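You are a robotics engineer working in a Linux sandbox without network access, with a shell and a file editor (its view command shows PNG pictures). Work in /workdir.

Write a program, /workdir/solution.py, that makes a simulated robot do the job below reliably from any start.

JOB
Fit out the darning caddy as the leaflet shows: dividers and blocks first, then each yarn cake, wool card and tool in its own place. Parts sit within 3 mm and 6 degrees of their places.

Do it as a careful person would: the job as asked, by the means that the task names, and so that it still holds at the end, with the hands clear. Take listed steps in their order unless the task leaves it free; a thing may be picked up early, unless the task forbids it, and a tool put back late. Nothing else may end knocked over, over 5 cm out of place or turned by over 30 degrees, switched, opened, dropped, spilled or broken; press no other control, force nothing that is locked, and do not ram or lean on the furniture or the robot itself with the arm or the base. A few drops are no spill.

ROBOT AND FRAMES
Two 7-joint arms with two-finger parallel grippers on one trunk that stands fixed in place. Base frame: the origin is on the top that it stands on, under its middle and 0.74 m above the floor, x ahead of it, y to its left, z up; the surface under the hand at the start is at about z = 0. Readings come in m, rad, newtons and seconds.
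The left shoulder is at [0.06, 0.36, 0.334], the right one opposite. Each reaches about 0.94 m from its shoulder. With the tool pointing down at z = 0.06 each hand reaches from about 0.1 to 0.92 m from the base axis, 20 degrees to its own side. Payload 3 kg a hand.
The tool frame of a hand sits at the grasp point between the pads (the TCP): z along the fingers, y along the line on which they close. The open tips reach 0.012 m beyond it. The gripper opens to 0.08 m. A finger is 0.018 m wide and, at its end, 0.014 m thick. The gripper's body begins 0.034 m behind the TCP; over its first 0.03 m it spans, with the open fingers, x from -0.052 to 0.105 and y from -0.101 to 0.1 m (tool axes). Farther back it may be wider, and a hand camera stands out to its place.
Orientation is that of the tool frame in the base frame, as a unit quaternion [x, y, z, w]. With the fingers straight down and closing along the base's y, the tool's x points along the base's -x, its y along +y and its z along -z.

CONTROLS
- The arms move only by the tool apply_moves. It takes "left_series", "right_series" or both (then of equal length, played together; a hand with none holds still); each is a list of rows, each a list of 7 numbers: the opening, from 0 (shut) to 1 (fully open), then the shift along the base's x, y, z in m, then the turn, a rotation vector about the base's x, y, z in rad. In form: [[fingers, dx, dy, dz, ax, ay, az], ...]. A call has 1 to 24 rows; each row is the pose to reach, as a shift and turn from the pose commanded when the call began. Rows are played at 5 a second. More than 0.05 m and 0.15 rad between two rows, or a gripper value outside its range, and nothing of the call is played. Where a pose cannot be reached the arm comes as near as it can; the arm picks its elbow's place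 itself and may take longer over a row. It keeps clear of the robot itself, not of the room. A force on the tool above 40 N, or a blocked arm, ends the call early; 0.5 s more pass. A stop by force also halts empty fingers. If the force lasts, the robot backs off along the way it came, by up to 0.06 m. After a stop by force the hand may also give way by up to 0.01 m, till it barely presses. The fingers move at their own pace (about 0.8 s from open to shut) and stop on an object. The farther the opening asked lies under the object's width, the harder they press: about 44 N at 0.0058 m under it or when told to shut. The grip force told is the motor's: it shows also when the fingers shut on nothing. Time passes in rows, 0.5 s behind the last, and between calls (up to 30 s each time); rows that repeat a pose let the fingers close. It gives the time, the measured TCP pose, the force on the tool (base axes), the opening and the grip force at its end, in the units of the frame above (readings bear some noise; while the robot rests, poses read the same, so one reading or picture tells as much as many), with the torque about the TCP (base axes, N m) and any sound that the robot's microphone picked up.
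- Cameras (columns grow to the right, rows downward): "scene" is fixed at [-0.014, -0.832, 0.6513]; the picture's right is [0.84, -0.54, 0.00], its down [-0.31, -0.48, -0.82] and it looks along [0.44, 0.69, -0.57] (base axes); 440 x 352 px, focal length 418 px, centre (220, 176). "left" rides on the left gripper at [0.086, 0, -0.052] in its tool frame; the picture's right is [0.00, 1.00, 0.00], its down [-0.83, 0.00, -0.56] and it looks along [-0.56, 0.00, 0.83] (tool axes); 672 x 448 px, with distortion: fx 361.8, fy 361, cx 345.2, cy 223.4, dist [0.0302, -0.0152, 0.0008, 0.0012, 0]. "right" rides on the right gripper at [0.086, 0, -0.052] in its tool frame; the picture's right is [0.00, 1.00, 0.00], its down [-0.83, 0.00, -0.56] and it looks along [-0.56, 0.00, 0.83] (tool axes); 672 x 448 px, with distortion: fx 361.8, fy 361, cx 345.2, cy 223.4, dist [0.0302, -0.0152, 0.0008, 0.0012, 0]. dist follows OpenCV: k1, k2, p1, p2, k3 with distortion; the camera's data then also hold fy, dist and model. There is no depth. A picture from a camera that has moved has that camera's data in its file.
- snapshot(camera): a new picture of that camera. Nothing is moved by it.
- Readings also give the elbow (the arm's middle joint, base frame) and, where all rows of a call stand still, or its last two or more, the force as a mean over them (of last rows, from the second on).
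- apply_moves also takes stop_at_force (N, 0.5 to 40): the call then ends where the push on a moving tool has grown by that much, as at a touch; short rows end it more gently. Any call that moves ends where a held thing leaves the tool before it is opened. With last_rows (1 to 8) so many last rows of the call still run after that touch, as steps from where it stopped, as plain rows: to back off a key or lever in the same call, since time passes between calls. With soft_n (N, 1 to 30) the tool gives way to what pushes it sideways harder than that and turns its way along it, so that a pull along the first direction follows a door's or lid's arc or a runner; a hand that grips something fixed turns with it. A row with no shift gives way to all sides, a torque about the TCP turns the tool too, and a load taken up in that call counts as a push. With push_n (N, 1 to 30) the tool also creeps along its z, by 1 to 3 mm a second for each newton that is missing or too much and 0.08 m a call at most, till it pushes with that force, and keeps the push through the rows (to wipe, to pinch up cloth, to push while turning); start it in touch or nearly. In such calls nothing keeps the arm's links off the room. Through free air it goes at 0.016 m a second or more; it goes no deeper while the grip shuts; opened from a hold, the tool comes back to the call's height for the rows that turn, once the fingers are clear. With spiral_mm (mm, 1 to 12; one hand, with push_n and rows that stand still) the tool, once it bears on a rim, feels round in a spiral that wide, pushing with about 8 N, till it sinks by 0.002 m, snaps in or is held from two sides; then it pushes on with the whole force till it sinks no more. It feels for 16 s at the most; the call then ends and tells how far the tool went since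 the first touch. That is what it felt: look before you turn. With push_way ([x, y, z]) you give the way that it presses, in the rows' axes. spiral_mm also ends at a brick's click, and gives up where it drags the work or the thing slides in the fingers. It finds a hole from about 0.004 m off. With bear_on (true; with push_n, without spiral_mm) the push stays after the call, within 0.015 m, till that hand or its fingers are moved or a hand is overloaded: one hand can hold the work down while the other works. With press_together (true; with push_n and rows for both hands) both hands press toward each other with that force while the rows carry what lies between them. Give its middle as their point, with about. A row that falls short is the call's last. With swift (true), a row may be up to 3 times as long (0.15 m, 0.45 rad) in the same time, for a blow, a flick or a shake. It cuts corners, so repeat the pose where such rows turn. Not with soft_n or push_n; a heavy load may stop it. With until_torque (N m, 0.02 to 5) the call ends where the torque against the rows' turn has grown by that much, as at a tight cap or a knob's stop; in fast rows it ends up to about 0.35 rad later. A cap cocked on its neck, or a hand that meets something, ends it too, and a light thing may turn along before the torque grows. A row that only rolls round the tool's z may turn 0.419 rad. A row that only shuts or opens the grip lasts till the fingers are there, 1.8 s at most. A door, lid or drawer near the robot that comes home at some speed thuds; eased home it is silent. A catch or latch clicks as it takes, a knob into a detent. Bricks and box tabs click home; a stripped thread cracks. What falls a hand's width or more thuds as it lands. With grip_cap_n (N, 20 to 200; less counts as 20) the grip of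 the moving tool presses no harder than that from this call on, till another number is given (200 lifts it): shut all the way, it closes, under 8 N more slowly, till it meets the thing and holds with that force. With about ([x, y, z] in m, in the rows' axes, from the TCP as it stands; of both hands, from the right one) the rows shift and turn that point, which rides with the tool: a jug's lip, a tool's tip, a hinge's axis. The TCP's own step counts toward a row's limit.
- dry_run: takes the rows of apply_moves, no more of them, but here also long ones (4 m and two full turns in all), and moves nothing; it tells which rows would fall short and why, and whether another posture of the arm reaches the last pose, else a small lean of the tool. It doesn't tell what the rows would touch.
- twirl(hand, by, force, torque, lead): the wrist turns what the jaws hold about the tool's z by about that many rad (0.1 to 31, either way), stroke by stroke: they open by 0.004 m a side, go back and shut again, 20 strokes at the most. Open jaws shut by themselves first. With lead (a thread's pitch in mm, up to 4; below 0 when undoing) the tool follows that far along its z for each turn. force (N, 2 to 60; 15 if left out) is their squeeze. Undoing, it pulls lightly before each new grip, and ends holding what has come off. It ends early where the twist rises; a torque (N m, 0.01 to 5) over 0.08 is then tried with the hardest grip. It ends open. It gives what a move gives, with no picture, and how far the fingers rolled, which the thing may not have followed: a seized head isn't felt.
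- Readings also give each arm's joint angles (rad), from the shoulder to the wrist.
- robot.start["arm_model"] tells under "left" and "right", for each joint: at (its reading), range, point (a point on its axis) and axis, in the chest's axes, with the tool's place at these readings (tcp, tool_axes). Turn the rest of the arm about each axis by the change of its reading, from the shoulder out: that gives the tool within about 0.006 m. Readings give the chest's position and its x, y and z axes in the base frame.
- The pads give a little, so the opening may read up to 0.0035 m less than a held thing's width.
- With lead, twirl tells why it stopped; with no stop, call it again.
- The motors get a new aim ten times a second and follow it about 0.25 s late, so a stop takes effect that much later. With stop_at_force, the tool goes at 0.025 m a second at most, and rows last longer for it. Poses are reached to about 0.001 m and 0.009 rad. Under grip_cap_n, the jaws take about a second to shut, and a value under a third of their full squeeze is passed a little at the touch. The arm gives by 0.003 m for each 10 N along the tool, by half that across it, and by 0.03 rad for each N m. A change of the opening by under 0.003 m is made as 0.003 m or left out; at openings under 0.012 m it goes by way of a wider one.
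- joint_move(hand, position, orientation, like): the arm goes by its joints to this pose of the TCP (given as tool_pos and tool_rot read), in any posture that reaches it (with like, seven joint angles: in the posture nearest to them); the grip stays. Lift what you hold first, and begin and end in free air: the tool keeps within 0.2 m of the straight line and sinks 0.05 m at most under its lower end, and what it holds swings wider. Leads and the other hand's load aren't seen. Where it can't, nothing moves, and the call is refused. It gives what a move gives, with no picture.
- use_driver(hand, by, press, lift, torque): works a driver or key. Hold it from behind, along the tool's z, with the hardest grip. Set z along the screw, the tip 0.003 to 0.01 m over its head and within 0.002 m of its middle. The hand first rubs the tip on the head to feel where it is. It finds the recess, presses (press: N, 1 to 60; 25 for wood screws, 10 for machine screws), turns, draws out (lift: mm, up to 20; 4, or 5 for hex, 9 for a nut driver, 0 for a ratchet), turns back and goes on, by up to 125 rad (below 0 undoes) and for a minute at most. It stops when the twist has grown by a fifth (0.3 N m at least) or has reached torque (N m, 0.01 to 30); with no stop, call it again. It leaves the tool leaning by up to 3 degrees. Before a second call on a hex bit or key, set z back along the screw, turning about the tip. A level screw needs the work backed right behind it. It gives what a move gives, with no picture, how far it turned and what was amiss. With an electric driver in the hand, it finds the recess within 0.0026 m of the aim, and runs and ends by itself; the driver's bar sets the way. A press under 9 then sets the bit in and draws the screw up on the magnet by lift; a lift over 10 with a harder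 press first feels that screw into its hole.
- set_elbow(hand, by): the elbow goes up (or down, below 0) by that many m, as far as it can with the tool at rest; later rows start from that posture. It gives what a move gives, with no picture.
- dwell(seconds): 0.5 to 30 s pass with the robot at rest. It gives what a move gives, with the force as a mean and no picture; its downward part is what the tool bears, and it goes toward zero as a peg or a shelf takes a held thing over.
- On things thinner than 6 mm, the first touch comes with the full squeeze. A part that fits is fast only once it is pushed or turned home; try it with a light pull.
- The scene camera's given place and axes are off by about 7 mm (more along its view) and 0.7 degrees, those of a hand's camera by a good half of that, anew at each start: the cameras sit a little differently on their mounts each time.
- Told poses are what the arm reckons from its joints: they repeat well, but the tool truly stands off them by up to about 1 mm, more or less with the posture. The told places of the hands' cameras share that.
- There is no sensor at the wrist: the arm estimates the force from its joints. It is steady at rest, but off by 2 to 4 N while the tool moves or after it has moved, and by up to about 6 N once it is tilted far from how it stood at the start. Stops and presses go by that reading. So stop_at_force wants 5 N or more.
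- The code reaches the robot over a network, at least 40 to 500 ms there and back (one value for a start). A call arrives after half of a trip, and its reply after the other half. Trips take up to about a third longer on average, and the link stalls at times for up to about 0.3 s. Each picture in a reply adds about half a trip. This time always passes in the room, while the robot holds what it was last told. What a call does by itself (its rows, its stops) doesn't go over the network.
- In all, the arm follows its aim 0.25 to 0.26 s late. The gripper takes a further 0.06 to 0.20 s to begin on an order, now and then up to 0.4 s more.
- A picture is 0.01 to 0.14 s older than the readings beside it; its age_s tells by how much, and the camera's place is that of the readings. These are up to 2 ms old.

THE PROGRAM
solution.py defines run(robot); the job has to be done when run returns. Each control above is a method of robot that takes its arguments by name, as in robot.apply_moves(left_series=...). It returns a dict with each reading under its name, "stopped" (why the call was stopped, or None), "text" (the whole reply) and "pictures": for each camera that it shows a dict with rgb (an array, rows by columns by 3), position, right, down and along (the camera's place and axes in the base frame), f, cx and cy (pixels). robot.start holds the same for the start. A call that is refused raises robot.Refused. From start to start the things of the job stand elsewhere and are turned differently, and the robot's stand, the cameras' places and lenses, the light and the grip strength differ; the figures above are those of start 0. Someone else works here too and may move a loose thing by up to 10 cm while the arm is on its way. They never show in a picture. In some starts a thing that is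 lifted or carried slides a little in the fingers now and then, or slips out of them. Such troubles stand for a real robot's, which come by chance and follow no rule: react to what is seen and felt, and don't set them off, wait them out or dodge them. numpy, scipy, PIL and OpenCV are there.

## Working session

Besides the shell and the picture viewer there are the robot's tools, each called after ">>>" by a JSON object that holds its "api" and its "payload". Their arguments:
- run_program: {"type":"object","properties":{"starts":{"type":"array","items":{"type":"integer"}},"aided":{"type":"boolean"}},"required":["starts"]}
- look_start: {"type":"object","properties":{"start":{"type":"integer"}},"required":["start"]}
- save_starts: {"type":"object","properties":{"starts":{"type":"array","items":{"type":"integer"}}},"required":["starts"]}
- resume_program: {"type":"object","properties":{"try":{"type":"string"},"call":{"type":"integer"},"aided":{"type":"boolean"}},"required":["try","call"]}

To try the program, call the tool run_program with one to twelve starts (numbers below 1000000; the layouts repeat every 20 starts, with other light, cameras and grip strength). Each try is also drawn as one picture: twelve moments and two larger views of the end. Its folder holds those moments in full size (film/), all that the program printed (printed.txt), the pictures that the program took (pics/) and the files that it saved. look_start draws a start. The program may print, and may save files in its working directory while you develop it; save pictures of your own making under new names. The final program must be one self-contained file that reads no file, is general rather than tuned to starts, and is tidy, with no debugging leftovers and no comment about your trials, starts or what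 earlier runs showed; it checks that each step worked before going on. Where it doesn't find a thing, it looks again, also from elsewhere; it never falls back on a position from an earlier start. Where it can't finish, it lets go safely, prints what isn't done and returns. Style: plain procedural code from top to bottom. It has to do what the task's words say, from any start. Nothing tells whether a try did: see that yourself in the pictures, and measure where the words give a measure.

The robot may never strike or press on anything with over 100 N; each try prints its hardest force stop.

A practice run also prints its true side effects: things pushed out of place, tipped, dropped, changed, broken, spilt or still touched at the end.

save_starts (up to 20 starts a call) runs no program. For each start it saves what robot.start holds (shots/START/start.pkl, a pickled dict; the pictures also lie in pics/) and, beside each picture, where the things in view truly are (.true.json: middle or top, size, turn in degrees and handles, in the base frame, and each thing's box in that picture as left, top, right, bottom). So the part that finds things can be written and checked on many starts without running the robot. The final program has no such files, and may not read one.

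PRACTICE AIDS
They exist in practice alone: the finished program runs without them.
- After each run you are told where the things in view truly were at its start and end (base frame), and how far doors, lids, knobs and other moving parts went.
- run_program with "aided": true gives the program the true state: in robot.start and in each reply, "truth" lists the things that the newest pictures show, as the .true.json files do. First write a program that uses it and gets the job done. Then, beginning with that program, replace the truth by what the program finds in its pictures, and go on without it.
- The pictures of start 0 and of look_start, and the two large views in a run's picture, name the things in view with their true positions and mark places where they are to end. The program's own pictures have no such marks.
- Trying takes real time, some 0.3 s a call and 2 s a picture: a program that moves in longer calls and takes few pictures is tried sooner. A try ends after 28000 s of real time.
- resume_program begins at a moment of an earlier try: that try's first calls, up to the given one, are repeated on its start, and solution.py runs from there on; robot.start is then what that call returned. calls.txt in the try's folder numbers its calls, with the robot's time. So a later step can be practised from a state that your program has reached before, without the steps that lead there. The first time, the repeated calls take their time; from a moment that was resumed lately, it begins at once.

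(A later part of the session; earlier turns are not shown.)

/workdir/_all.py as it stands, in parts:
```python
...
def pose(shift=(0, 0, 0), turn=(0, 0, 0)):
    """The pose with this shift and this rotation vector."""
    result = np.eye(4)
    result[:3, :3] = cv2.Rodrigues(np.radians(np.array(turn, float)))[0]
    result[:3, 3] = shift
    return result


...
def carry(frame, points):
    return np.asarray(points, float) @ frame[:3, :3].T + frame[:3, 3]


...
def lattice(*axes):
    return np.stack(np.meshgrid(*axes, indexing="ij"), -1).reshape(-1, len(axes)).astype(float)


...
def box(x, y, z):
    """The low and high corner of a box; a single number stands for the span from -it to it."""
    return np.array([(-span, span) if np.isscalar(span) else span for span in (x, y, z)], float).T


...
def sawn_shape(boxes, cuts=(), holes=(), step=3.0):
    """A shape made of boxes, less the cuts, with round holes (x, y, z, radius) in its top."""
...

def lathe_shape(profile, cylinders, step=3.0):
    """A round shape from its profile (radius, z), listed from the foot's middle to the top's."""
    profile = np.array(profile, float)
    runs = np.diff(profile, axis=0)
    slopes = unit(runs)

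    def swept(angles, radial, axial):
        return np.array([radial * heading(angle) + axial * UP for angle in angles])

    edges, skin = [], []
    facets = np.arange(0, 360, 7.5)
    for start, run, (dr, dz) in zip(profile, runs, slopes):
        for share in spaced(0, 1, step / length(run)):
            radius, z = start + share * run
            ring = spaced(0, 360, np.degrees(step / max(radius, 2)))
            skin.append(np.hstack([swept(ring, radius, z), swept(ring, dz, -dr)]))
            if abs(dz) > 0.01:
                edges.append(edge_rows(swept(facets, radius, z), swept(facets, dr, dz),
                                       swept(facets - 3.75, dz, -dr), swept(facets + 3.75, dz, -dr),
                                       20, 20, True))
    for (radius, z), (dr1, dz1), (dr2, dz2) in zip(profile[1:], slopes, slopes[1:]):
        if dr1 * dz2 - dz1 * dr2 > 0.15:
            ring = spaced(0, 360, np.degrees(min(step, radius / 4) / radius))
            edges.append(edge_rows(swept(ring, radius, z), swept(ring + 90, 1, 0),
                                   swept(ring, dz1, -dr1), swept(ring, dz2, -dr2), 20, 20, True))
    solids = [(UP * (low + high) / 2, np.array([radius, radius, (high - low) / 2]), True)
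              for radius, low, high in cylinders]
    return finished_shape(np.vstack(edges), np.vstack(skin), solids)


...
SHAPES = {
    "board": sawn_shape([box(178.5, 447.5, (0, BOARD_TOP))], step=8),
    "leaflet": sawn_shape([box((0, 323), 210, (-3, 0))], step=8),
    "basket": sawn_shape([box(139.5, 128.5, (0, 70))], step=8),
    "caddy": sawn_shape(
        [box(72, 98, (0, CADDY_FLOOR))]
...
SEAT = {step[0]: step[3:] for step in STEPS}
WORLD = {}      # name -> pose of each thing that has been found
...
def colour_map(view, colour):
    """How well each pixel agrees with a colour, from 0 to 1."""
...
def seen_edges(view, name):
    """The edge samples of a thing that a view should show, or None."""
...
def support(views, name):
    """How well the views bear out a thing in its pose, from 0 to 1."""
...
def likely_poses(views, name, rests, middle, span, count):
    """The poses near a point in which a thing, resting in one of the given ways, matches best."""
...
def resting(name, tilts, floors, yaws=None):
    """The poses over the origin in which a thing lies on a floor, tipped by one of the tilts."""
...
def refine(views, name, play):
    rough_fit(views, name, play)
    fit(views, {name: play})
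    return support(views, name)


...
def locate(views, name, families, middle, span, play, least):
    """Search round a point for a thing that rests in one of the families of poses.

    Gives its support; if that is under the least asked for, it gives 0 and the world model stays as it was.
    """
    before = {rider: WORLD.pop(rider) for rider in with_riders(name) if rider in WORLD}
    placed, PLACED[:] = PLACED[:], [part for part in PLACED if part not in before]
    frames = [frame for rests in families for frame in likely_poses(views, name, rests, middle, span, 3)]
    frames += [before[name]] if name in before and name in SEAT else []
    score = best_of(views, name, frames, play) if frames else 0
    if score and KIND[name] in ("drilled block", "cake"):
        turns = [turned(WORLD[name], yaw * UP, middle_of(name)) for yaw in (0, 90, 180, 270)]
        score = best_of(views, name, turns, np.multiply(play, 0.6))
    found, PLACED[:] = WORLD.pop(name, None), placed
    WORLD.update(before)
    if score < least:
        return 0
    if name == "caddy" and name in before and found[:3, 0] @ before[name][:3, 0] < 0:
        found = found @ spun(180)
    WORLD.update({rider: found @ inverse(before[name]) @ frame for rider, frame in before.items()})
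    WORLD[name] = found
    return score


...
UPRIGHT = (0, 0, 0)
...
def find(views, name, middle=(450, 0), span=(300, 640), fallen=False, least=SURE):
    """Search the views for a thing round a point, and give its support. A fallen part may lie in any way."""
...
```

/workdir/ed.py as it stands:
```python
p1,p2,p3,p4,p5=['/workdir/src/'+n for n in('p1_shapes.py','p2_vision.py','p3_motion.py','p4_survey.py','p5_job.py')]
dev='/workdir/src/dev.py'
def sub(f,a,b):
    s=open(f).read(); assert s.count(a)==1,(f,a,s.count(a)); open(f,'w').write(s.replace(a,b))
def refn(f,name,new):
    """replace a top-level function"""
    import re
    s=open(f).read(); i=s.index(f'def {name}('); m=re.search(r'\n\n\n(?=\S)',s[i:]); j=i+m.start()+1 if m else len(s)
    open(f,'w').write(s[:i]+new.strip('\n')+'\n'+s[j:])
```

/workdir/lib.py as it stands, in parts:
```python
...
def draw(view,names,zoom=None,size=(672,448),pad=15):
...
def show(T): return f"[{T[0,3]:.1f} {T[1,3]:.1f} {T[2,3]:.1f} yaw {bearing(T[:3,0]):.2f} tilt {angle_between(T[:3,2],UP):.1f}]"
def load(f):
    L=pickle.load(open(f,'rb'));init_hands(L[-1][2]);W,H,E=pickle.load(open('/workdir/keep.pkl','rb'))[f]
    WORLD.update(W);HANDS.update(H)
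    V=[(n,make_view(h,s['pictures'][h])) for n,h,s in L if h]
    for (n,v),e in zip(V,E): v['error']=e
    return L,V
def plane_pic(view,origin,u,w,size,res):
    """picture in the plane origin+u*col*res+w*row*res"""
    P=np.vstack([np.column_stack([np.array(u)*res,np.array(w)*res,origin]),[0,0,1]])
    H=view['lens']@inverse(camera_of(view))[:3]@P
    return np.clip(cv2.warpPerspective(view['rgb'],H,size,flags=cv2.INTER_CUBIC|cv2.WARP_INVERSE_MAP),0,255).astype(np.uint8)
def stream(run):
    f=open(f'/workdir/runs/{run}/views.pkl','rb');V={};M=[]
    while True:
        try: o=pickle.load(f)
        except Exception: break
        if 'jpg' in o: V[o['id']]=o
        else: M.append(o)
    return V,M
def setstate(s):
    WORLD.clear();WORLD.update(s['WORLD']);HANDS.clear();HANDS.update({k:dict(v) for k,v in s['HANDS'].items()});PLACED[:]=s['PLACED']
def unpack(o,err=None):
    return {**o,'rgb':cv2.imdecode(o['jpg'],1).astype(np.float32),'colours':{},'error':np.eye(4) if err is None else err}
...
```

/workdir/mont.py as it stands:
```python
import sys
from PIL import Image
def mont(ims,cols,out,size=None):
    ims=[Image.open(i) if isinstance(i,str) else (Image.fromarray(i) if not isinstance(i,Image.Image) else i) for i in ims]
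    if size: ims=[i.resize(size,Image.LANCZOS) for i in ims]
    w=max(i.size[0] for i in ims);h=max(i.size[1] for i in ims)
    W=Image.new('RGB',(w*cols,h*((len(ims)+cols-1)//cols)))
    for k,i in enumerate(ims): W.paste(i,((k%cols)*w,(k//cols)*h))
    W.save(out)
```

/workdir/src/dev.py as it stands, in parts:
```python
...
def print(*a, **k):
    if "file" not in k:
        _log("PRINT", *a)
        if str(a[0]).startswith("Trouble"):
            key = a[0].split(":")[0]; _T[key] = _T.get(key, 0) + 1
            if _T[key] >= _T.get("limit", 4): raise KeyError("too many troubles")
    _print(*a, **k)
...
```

View /workdir/v/a.png

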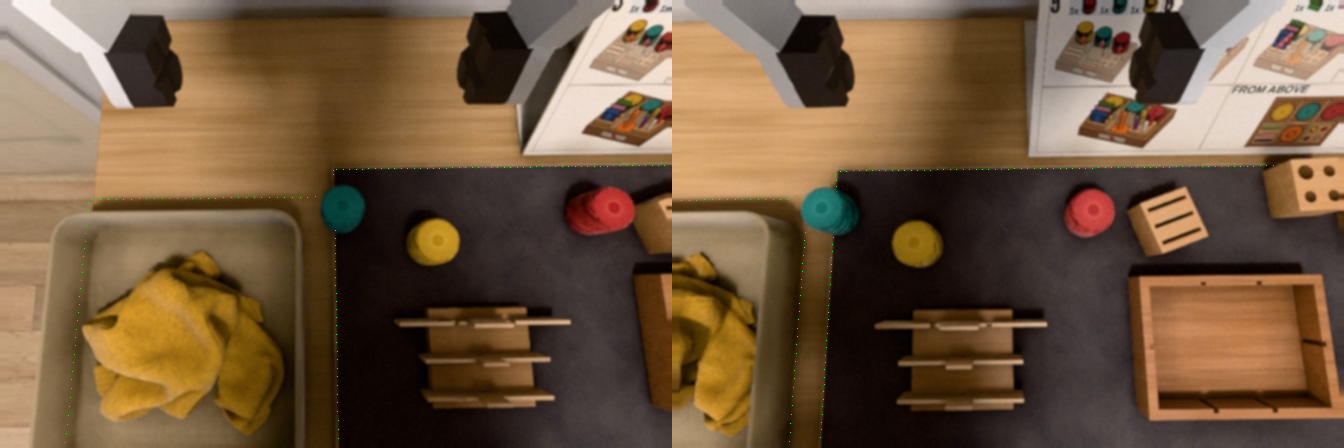

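```bash
cd /workdir && grep -h "find basket" runs/02*/trace.txt runs/019*/trace.txt runs/018*/trace.txt | cut -c22-90 | head -40; cat > t8.py <<'EOF'
from lib import *
import os
out=[]
for run in ['022_start35','022_start39','022_start21','022_start40','022_start36','022_start22','021_start43','021_start54']:
    V,M=stream(run); setstate(M[0]); v=unpack(V[0])
    im=plane_pic(v,(600,760,70),(0,-1,0),(-1,0,0),(400,500),1.0)
    for p in carry(WORLD['basket'],lattice((-139.5,139.5),(-128.5,128.5),[70])): cv2.circle(im,(int(760-p[1]),int(600-p[0])),3,(255,0,0),-1)
    out.append(im)
mont(out,4,'v/a.png',(320,400))
EOF
python3 t8.py
```

```text
et True [323.8 548.4 0.0 yaw -0.2 tilt 0.0] 0.51 v 0 6
t True [321.7 548.7 0.0 yaw -0.0 tilt 0.0] 0.51 v 0 6
et True [366.4 548.3 -0.0 yaw 0.1 tilt 0.0] 0.35 v 0 6
t True [359.9 633.5 0.0 yaw -0.1 tilt 0.1] 0.36 v 0 6
t True [366.2 532.8 0.0 yaw -0.1 tilt 0.1] 0.37 v 0 6
et True [323.9 583.7 -0.0 yaw 0.1 tilt 0.0] 0.38 v 0 6
t True [360.5 534.4 -0.2 yaw -0.2 tilt 0.0] 0.34 v 0 6
t True [366.0 685.4 0.1 yaw 0.1 tilt 0.0] 0.38 v 0 6
et True [321.9 633.7 0.1 yaw -0.1 tilt 0.0] 0.33 v 0 6
et True [323.9 583.1 -0.0 yaw 0.2 tilt 0.0] 0.33 v 0 6
t True [322.0 551.8 -0.1 yaw 0.1 tilt 0.0] 0.50 v 0 6
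et True [366.6 547.7 0.3 yaw -0.1 tilt 0.0] 0.34 v 0 6
t True [365.3 632.6 -0.0 yaw -0.0 tilt 0.1] 0.28 v 0 6
et True [322.7 547.1 0.1 yaw -0.0 tilt 0.0] 0.42 v 0 6
t True [358.3 534.8 -0.0 yaw 0.1 tilt 0.0] 0.35 v 0 6
et True [365.2 683.6 0.0 yaw 0.1 tilt 0.0] 0.31 v 0 6
et True [365.2 633.2 -0.2 yaw -0.1 tilt 0.0] 0.35 v 0 6
t True [323.5 636.2 0.1 yaw 0.3 tilt 0.0] 0.55 v 0 6
et True [321.5 582.6 -0.0 yaw 0.1 tilt 0.0] 0.39 v 0 6
et True [365.4 685.4 -0.0 yaw 0.3 tilt 0.0] 0.51 v 0 6
et True [325.0 734.7 -0.0 yaw -0.0 tilt 0.0] 0.37 v 0 6
```

View /workdir/v/a.png

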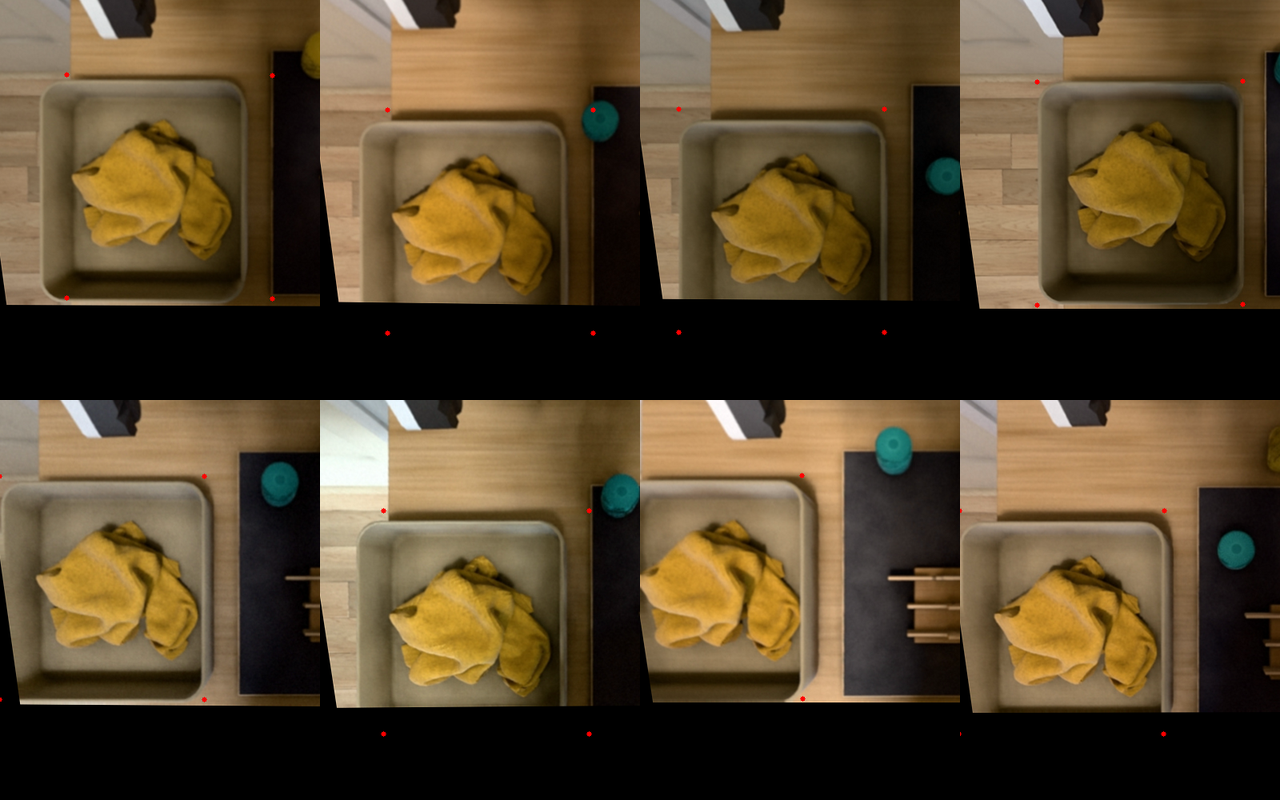

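```bash
cd /workdir && cat > t8.py <<'EOF'
from lib import *
import os
def tub_shape(x, y, height, radius):
    """An open tub with round corners, of which only the rim makes a clear edge."""
    shape = sawn_shape([box(x, y, (0, height))], step=8)
    edges = shape["edges"]
    return {**shape, "edges": edges[(edges[:, 2] > height - 1) & np.any(np.abs(edges[:, :2]) < (x - radius, y - radius), axis=1)]}
SHAPES['basket']=tub_shape(138,128.5,70,30)
out=[]
runs=[r.split('/')[-2] for r in sorted(glob.glob('runs/02[012]*/views.pkl'))]
for run in runs:
    V,M=stream(run)
    if not M: continue
    setstate(M[0]); W=dict(WORLD)
    if 'board' not in W or M[0]['tag']!='survey': continue
    for n in list(WORLD):
        if n not in('board','caddy','leaflet'): del WORLD[n]
    vs=[unpack(V[i],M[0]['errors'].get(i)) for i in range(6)]
    s=find(vs,'basket',(400,650),(200,200))
    print(run,round(s,2),show(WORLD['basket']) if s else '',(WORLD['basket'][:2,3]-WORLD['board'][:2,3]) if s else '')
    if len(out)<8: out.append((np.dstack([colour_map(vs[0],'canvas')]*3)*255).astype(np.uint8)[::-1,::-1])
mont(out,4,'v/a.png',(300,200))
EOF
python3 t8.py
```

```text
021_start21 0.5 [325.6 583.9 -0.1 yaw -0.39 tilt 0.1] [ -8.14 698.8 ]
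021_start22 0.62 [323.0 584.9 0.1 yaw 0.27 tilt 0.0] [-10.06 614.35]
021_start35 0.46 [361.1 582.6 0.1 yaw 0.19 tilt 0.0] [-23.97 613.35]
021_start36 0.6 [361.5 633.1 -0.0 yaw -0.11 tilt 0.0] [-25.12 613.76]
021_start38 0.5 [367.8 532.8 0.0 yaw -0.07 tilt 0.0] [-15.45 613.11]
021_start39 0.56 [325.3 583.6 0.1 yaw 0.03 tilt 0.0] [ -8.96 614.13]
021_start40 0.48 [359.9 534.1 0.5 yaw 0.03 tilt 0.0] [-25.68 613.25]
021_start43 0.55 [362.0 684.6 0.0 yaw 0.03 tilt 0.0] [-23.29 614.31]
021_start54 0.47 [310.6 633.6 0.0 yaw -0.05 tilt 0.0] [-21.78 577.  ]
022_start21 0.56 [325.5 583.0 0.1 yaw 0.05 tilt 0.1] [ -8.33 614.07]
022_start22 0.6 [323.3 587.3 -0.1 yaw 0.30 tilt 0.0] [-10.27 616.55]
022_start35 0.48 [361.7 582.5 0.2 yaw -0.03 tilt 0.1] [-22.97 612.17]
022_start36 0.6 [360.3 632.1 -0.5 yaw 0.03 tilt 0.0] [-25.21 613.15]
022_start39 0.56 [324.4 583.4 0.0 yaw -0.13 tilt 0.1] [ -9.05 613.45]
022_start40 0.5 [359.5 534.7 0.2 yaw 0.12 tilt 0.1] [-24.72 614.2 ]
```

View /workdir/v/a.png

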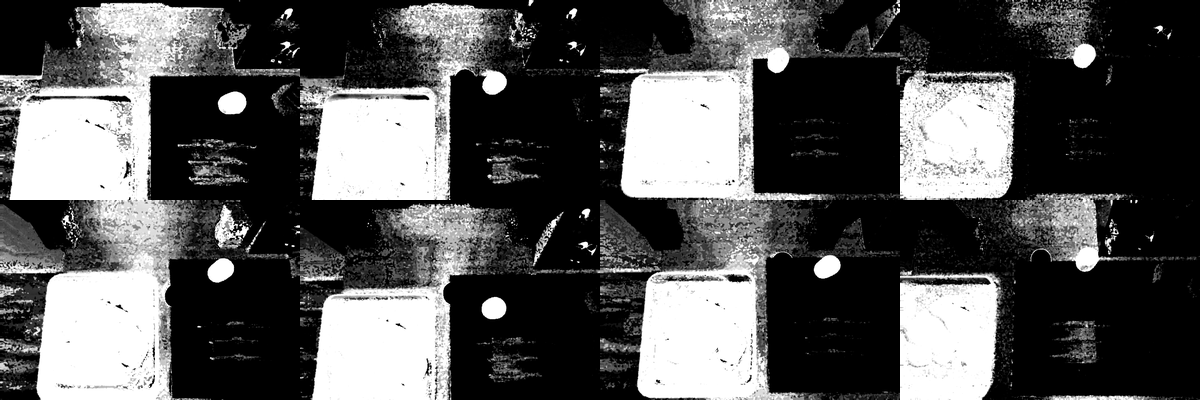

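```bash
cd /workdir && cat > t8.py <<'EOF'
from lib import *
for run in ['021_start21','021_start54','021_start40']:
    V,M=stream(run)
    setstate(M[0]); W=dict(WORLD)
    for n in list(WORLD):
        if n not in('caddy','leaflet'): del WORLD[n]
    vs=[unpack(V[i],M[0]['errors'].get(i)) for i in range(6)]
    print(run,show(W['board']),show(W['caddy']),show(W['leaflet']))
    for k in range(4):
        fr=likely_poses(vs,'board',resting('board',[UPRIGHT],[0],range(-12,13,2)),(450,0),(300,640),6)
        o=[]
        for f in fr:
            WORLD['board']=f; s=refine(vs,'board',(4,4,0.3,0.1,0.1,1.5)); o.append((round(f[1,3]),round(WORLD['board'][1,3]),round(s,2))); del WORLD['board']
        print(o)
EOF
python3 t8.py
```

```text
021_start21 [333.8 -114.9 0.0 yaw 0.05 tilt 0.0] [304.8 -30.7 9.4 yaw 0.05 tilt 0.1] [536.0 -31.6 1.7 yaw 0.71 tilt 55.0]
[(-31, -31, np.float64(0.9)), (-34, -31, np.float64(0.18)), (-34, -31, np.float64(0.25)), (-28, -29, np.float64(0.09)), (-40, -40, np.float64(0.08)), (5, 5, np.float64(0.71))]
[(-31, -31, np.float64(0.9)), (5, 5, np.float64(0.71)), (-7, -7, np.float64(0.7)), (-31, -31, np.float64(0.25)), (-31, -31, np.float64(0.21)), (-64, -63, np.float64(0.09))]
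[(-31, -31, np.float64(0.9)), (-31, -31, np.float64(0.25)), (-31, -31, np.float64(0.32)), (-31, -31, np.float64(0.18)), (-31, -31, np.float64(0.17)), (-58, -58, np.float64(0.63))]
[(-64, -63, np.float64(0.09)), (-64, -64, np.float64(0.62)), (-34, -31, np.float64(0.25)), (-31, -31, np.float64(0.9)), (-109, -108, np.float64(0.54)), (-121, -121, np.float64(0.54))]
021_start54 [332.4 56.6 0.0 yaw -0.03 tilt 0.0] [303.8 20.4 8.3 yaw -0.05 tilt 0.1] [532.4 20.0 1.8 yaw -0.80 tilt 55.0]
[(20, 20, np.float64(0.91)), (20, 20, np.float64(0.32)), (56, 57, np.float64(0.64)), (-13, -13, np.float64(0.66)), (-7, -7, np.float64(0.64)), (20, 20, np.float64(0.17))]
[(20, 20, np.float64(0.27)), (20, 20, np.float64(0.91)), (20, 20, np.float64(0.22)), (50, 53, np.float64(0.1)), (26, 20, np.float64(0.23)), (59, 57, np.float64(0.05))]
[(20, 20, np.float64(0.91)), (56, 57, np.float64(0.64)), (20, 20, np.float64(0.28)), (107, 108, np.float64(0.57)), (56, 57, np.float64(0.64)), (20, 20, np.float64(0.18))]
[(20, 20, np.float64(0.91)), (20, 20, np.float64(0.28)), (-16, -16, np.float64(0.66)), (56, 57, np.float64(0.64)), (-55, -53, np.float64(0.62)), (20, 20, np.float64(0.17))]
021_start40 [385.6 -79.1 -0.3 yaw -0.05 tilt 0.0] [354.2 -79.2 8.1 yaw -0.13 tilt 0.1] [587.1 -125.2 1.7 yaw 0.18 tilt 55.0]
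[(-79, -79, np.float64(0.67)), (-127, -128, np.float64(0.54)), (-61, -61, np.float64(0.46)), (-115, -117, np.float64(0.47)), (-40, -40, np.float64(0.56)), (-7, -6, np.float64(0.48))]
[(-79, -79, np.float64(0.74)), (-46, -46, np.float64(0.48)), (-103, -104, np.float64(0.5)), (-79, -79, np.float64(0.71)), (-151, -152, np.float64(0.45)), (-172, -171, np.float64(0.46))]
[(-79, -79, np.float64(0.72)), (-46, -46, np.float64(0.47)), (-148, -148, np.float64(0.47)), (-169, -170, np.float64(0.48)), (-196, -196, np.float64(0.46)), (-229, -230, np.float64(0.48))]
[(-79, -79, np.float64(0.67)), (-97, -97, np.float64(0.46)), (-43, -41, np.float64(0.48)), (-4, -6, np.float64(0.46)), (-28, -31, np.float64(0.45)), (44, 45, np.float64(0.48))]
```

```bash
cd /workdir && python3 - <<'EOF'
from ed import *
sub(p1,'''def lathe_shape(''','''def tub_shape(x, y, height, corner):
    """An open tub with round corners, of which only the straight parts of the rim make clear edges."""
    shape = sawn_shape([box(x, y, (0, height))], step=8)
    edges = shape["edges"]
    straight_parts = np.any(np.abs(edges[:, :2]) < (x - corner, y - corner), axis=1)
    return {**shape, "edges": edges[straight_parts & (edges[:, 2] > height - 1)]}


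def lathe_shape(''')
sub(p1,'sawn_shape([box(139.5, 128.5, (0, 70))], step=8)','tub_shape(138, 128.5, 70, 30)')
sub(p2,'''    frames = [frame for rests in families for frame in likely_poses(views, name, rests, middle, span, 3)]
''','''    count = 3 if name in SEAT else 8
    frames = [frame for rests in families for frame in likely_poses(views, name, rests, middle, span, count)]
''')
EOF
grep -n -A8 "PART left short" runs/022_start22/trace.txt | cut -c1-170 | head -12; grep "find rack\|find left short" runs/022_start22/trace.txt | head -4
cat > t8.py <<'EOF'
from lib import *
import re
out=[]
def shots(run,call,name,k=3):
    V,M=stream(run); setstate(pickle.load(open(f'runs/{run}/state_{call}.pkl','rb')))
    ids=[i for i in V if V[i]['call']<=call][-k:]
    return [draw(unpack(V[i]),[name],[name],size=(420,300),pad=70) for i in ids]
if __name__=='__main__':
    out=shots('022_start40',231,'left short divider')+shots('022_start36',180,'right short divider')+shots('022_start35',876,'blue card')
    mont(out,3,'v/a.png',(420,300))
EOF
python3 t8.py
```

```text
43:[108 195s] PART left short divider
44-[112 203s] PLAN left short divider [288.8 260.0 13.3 yaw 89.9 tilt 0.3] right cost 2.2 open 49.0 rel 39.0 drop 0 final True grip [0.0, 0.0, 47.0] pitch 0 take [661.0, 
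45-[115 208s]   still left short divider False [288.8 260.0 13.3 yaw 89.9 tilt 0.3] v30 s=0.23
46-[115 208s] PRINT Trouble with the left short divider: the left short divider is not where it was.
47-[138 254s]   find left short divider True [287.6 261.1 13.5 yaw 89.6 tilt 0.8] 0.87 v 31 6
48-[138 254s] NOTE left short divider True [287.0, 261.0, 39.0] tilt 1 truth d=[1.0, -1.0, -1.0] tilt 0
49-[140 254s] PLAN left short divider [287.6 261.1 13.5 yaw 89.6 tilt 0.8] right cost 2.5 open 49.0 rel 39.0 drop 0 final True grip [0.0, 0.0, 47.0] pitch 0 take [661.0, 
50-[143 261s]   still left short divider True [287.3 260.2 12.8 yaw 89.6 tilt 0.1] v37 s=0.89
51-[147 268s]   took op 25.3
[58 97s]   find rack True [289.2 261.5 10.7 yaw 0.2 tilt 0.1] 0.79 v 0 14
[58 97s]   find left short divider True [288.9 261.6 13.2 yaw 90.1 tilt 0.3] 0.91 v 0 6
[138 254s]   find left short divider True [287.6 261.1 13.5 yaw 89.6 tilt 0.8] 0.87 v 31 6
[174 318s]   find left short divider True [289.9 241.8 13.2 yaw -81.7 tilt 2.7] 0.78 v 38 6
```

View /workdir/v/a.png

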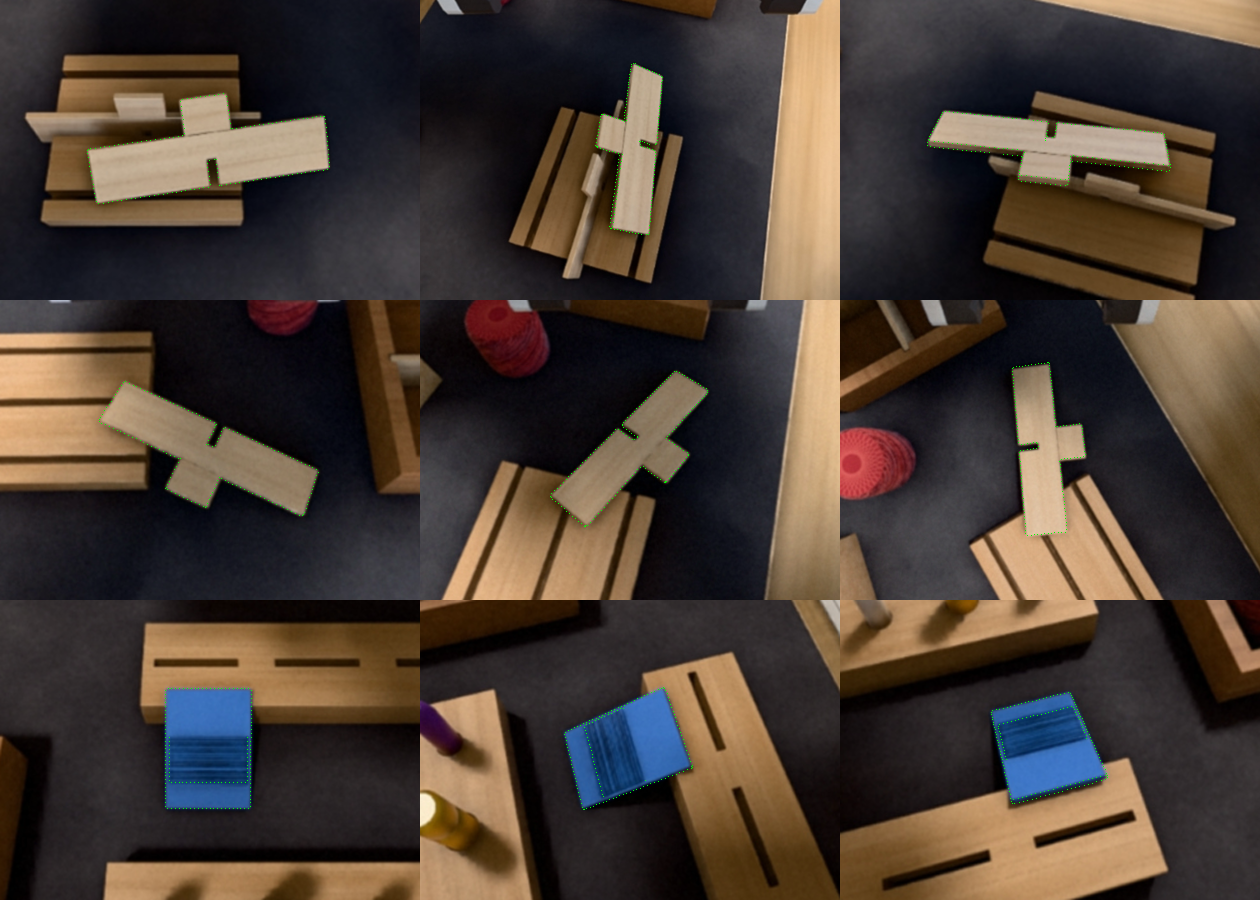

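```bash
cd /workdir && cat > t9.py <<'EOF'
from lib import *
def views_at(run,call,first,n):
    V,M=stream(run); setstate(pickle.load(open(f'runs/{run}/state_{call}.pkl','rb')))
    return [unpack(V[i]) for i in range(first,first+n)]
if __name__=='__main__':
    import os; os.system("grep -h 'find right short' runs/022_start36/trace.txt | head -5; grep -h 'find pink' runs/022_start21/trace.txt | head -7")
    n='right short divider'
    V,M=stream('022_start36'); f=[i for i in V if V[i]['call']>143][0]
    vs=views_at('022_start36',180,f,6); WORLD[n]=pose((376.1,303.6,12.9),(0,0,90.5))
    print([round(support([v],n),2) for v in vs],[len((seen_edges(v,n) or {'points':[]})['points']) for v in vs])
    out=[draw(v,[n],[n],size=(420,300),pad=20) for v in vs[:3]]
    V,M=stream('022_start21'); f=[i for i in V if V[i]['call']>730][0]
    vs=views_at('022_start21',816,f,6); WORLD['pink card']=pose((419,-141,0))
    out+=[draw(v,[],['pink card'],size=(420,300),pad=40) for v in (vs[2],vs[4],vs[5])]
    mont(out,3,'v/a.png',(420,300))
EOF
python3 t9.py
```

```text
[57 99s]   find right short divider True [302.3 309.3 12.8 yaw 89.9 tilt 0.4] 0.89 v 0 6
[167 294s]   find right short divider True [376.1 303.6 12.9 yaw 90.5 tilt 0.1] 0.67 v 37 6
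[167 294s]   find right short divider True [323.5 210.9 17.5 yaw -114.0 tilt 83.8] 0.82 v 37 6
[180 333s]   find right short divider True [324.2 211.3 17.2 yaw -113.9 tilt 85.1] 0.92 v 43 3
[225 426s]   find right short divider True [376.0 302.5 13.1 yaw -89.6 tilt 0.3] 0.68 v 48 6
[58 102s]   find pink card True [423.3 -219.3 13.2 yaw -89.7 tilt 1.3] 0.89 v 0 6
[753 1447s]   find pink card False   v 172 6
[753 1447s]   find pink card False   v 172 6
[765 1477s]   find pink card False   v 178 3
[778 1496s]   find pink card False   v 181 3
[804 1539s]   find pink card True [330.9 -110.2 42.3 yaw 161.4 tilt 40.2] 0.25 v 184 8
[816 1569s]   find pink card False   v 192 3
[np.float64(0.66), np.float64(0.53), np.float64(0.64), np.float64(0.0), np.float64(0.0), np.float64(0.52)] [124, 85, 86, 0, 0, 87]
```

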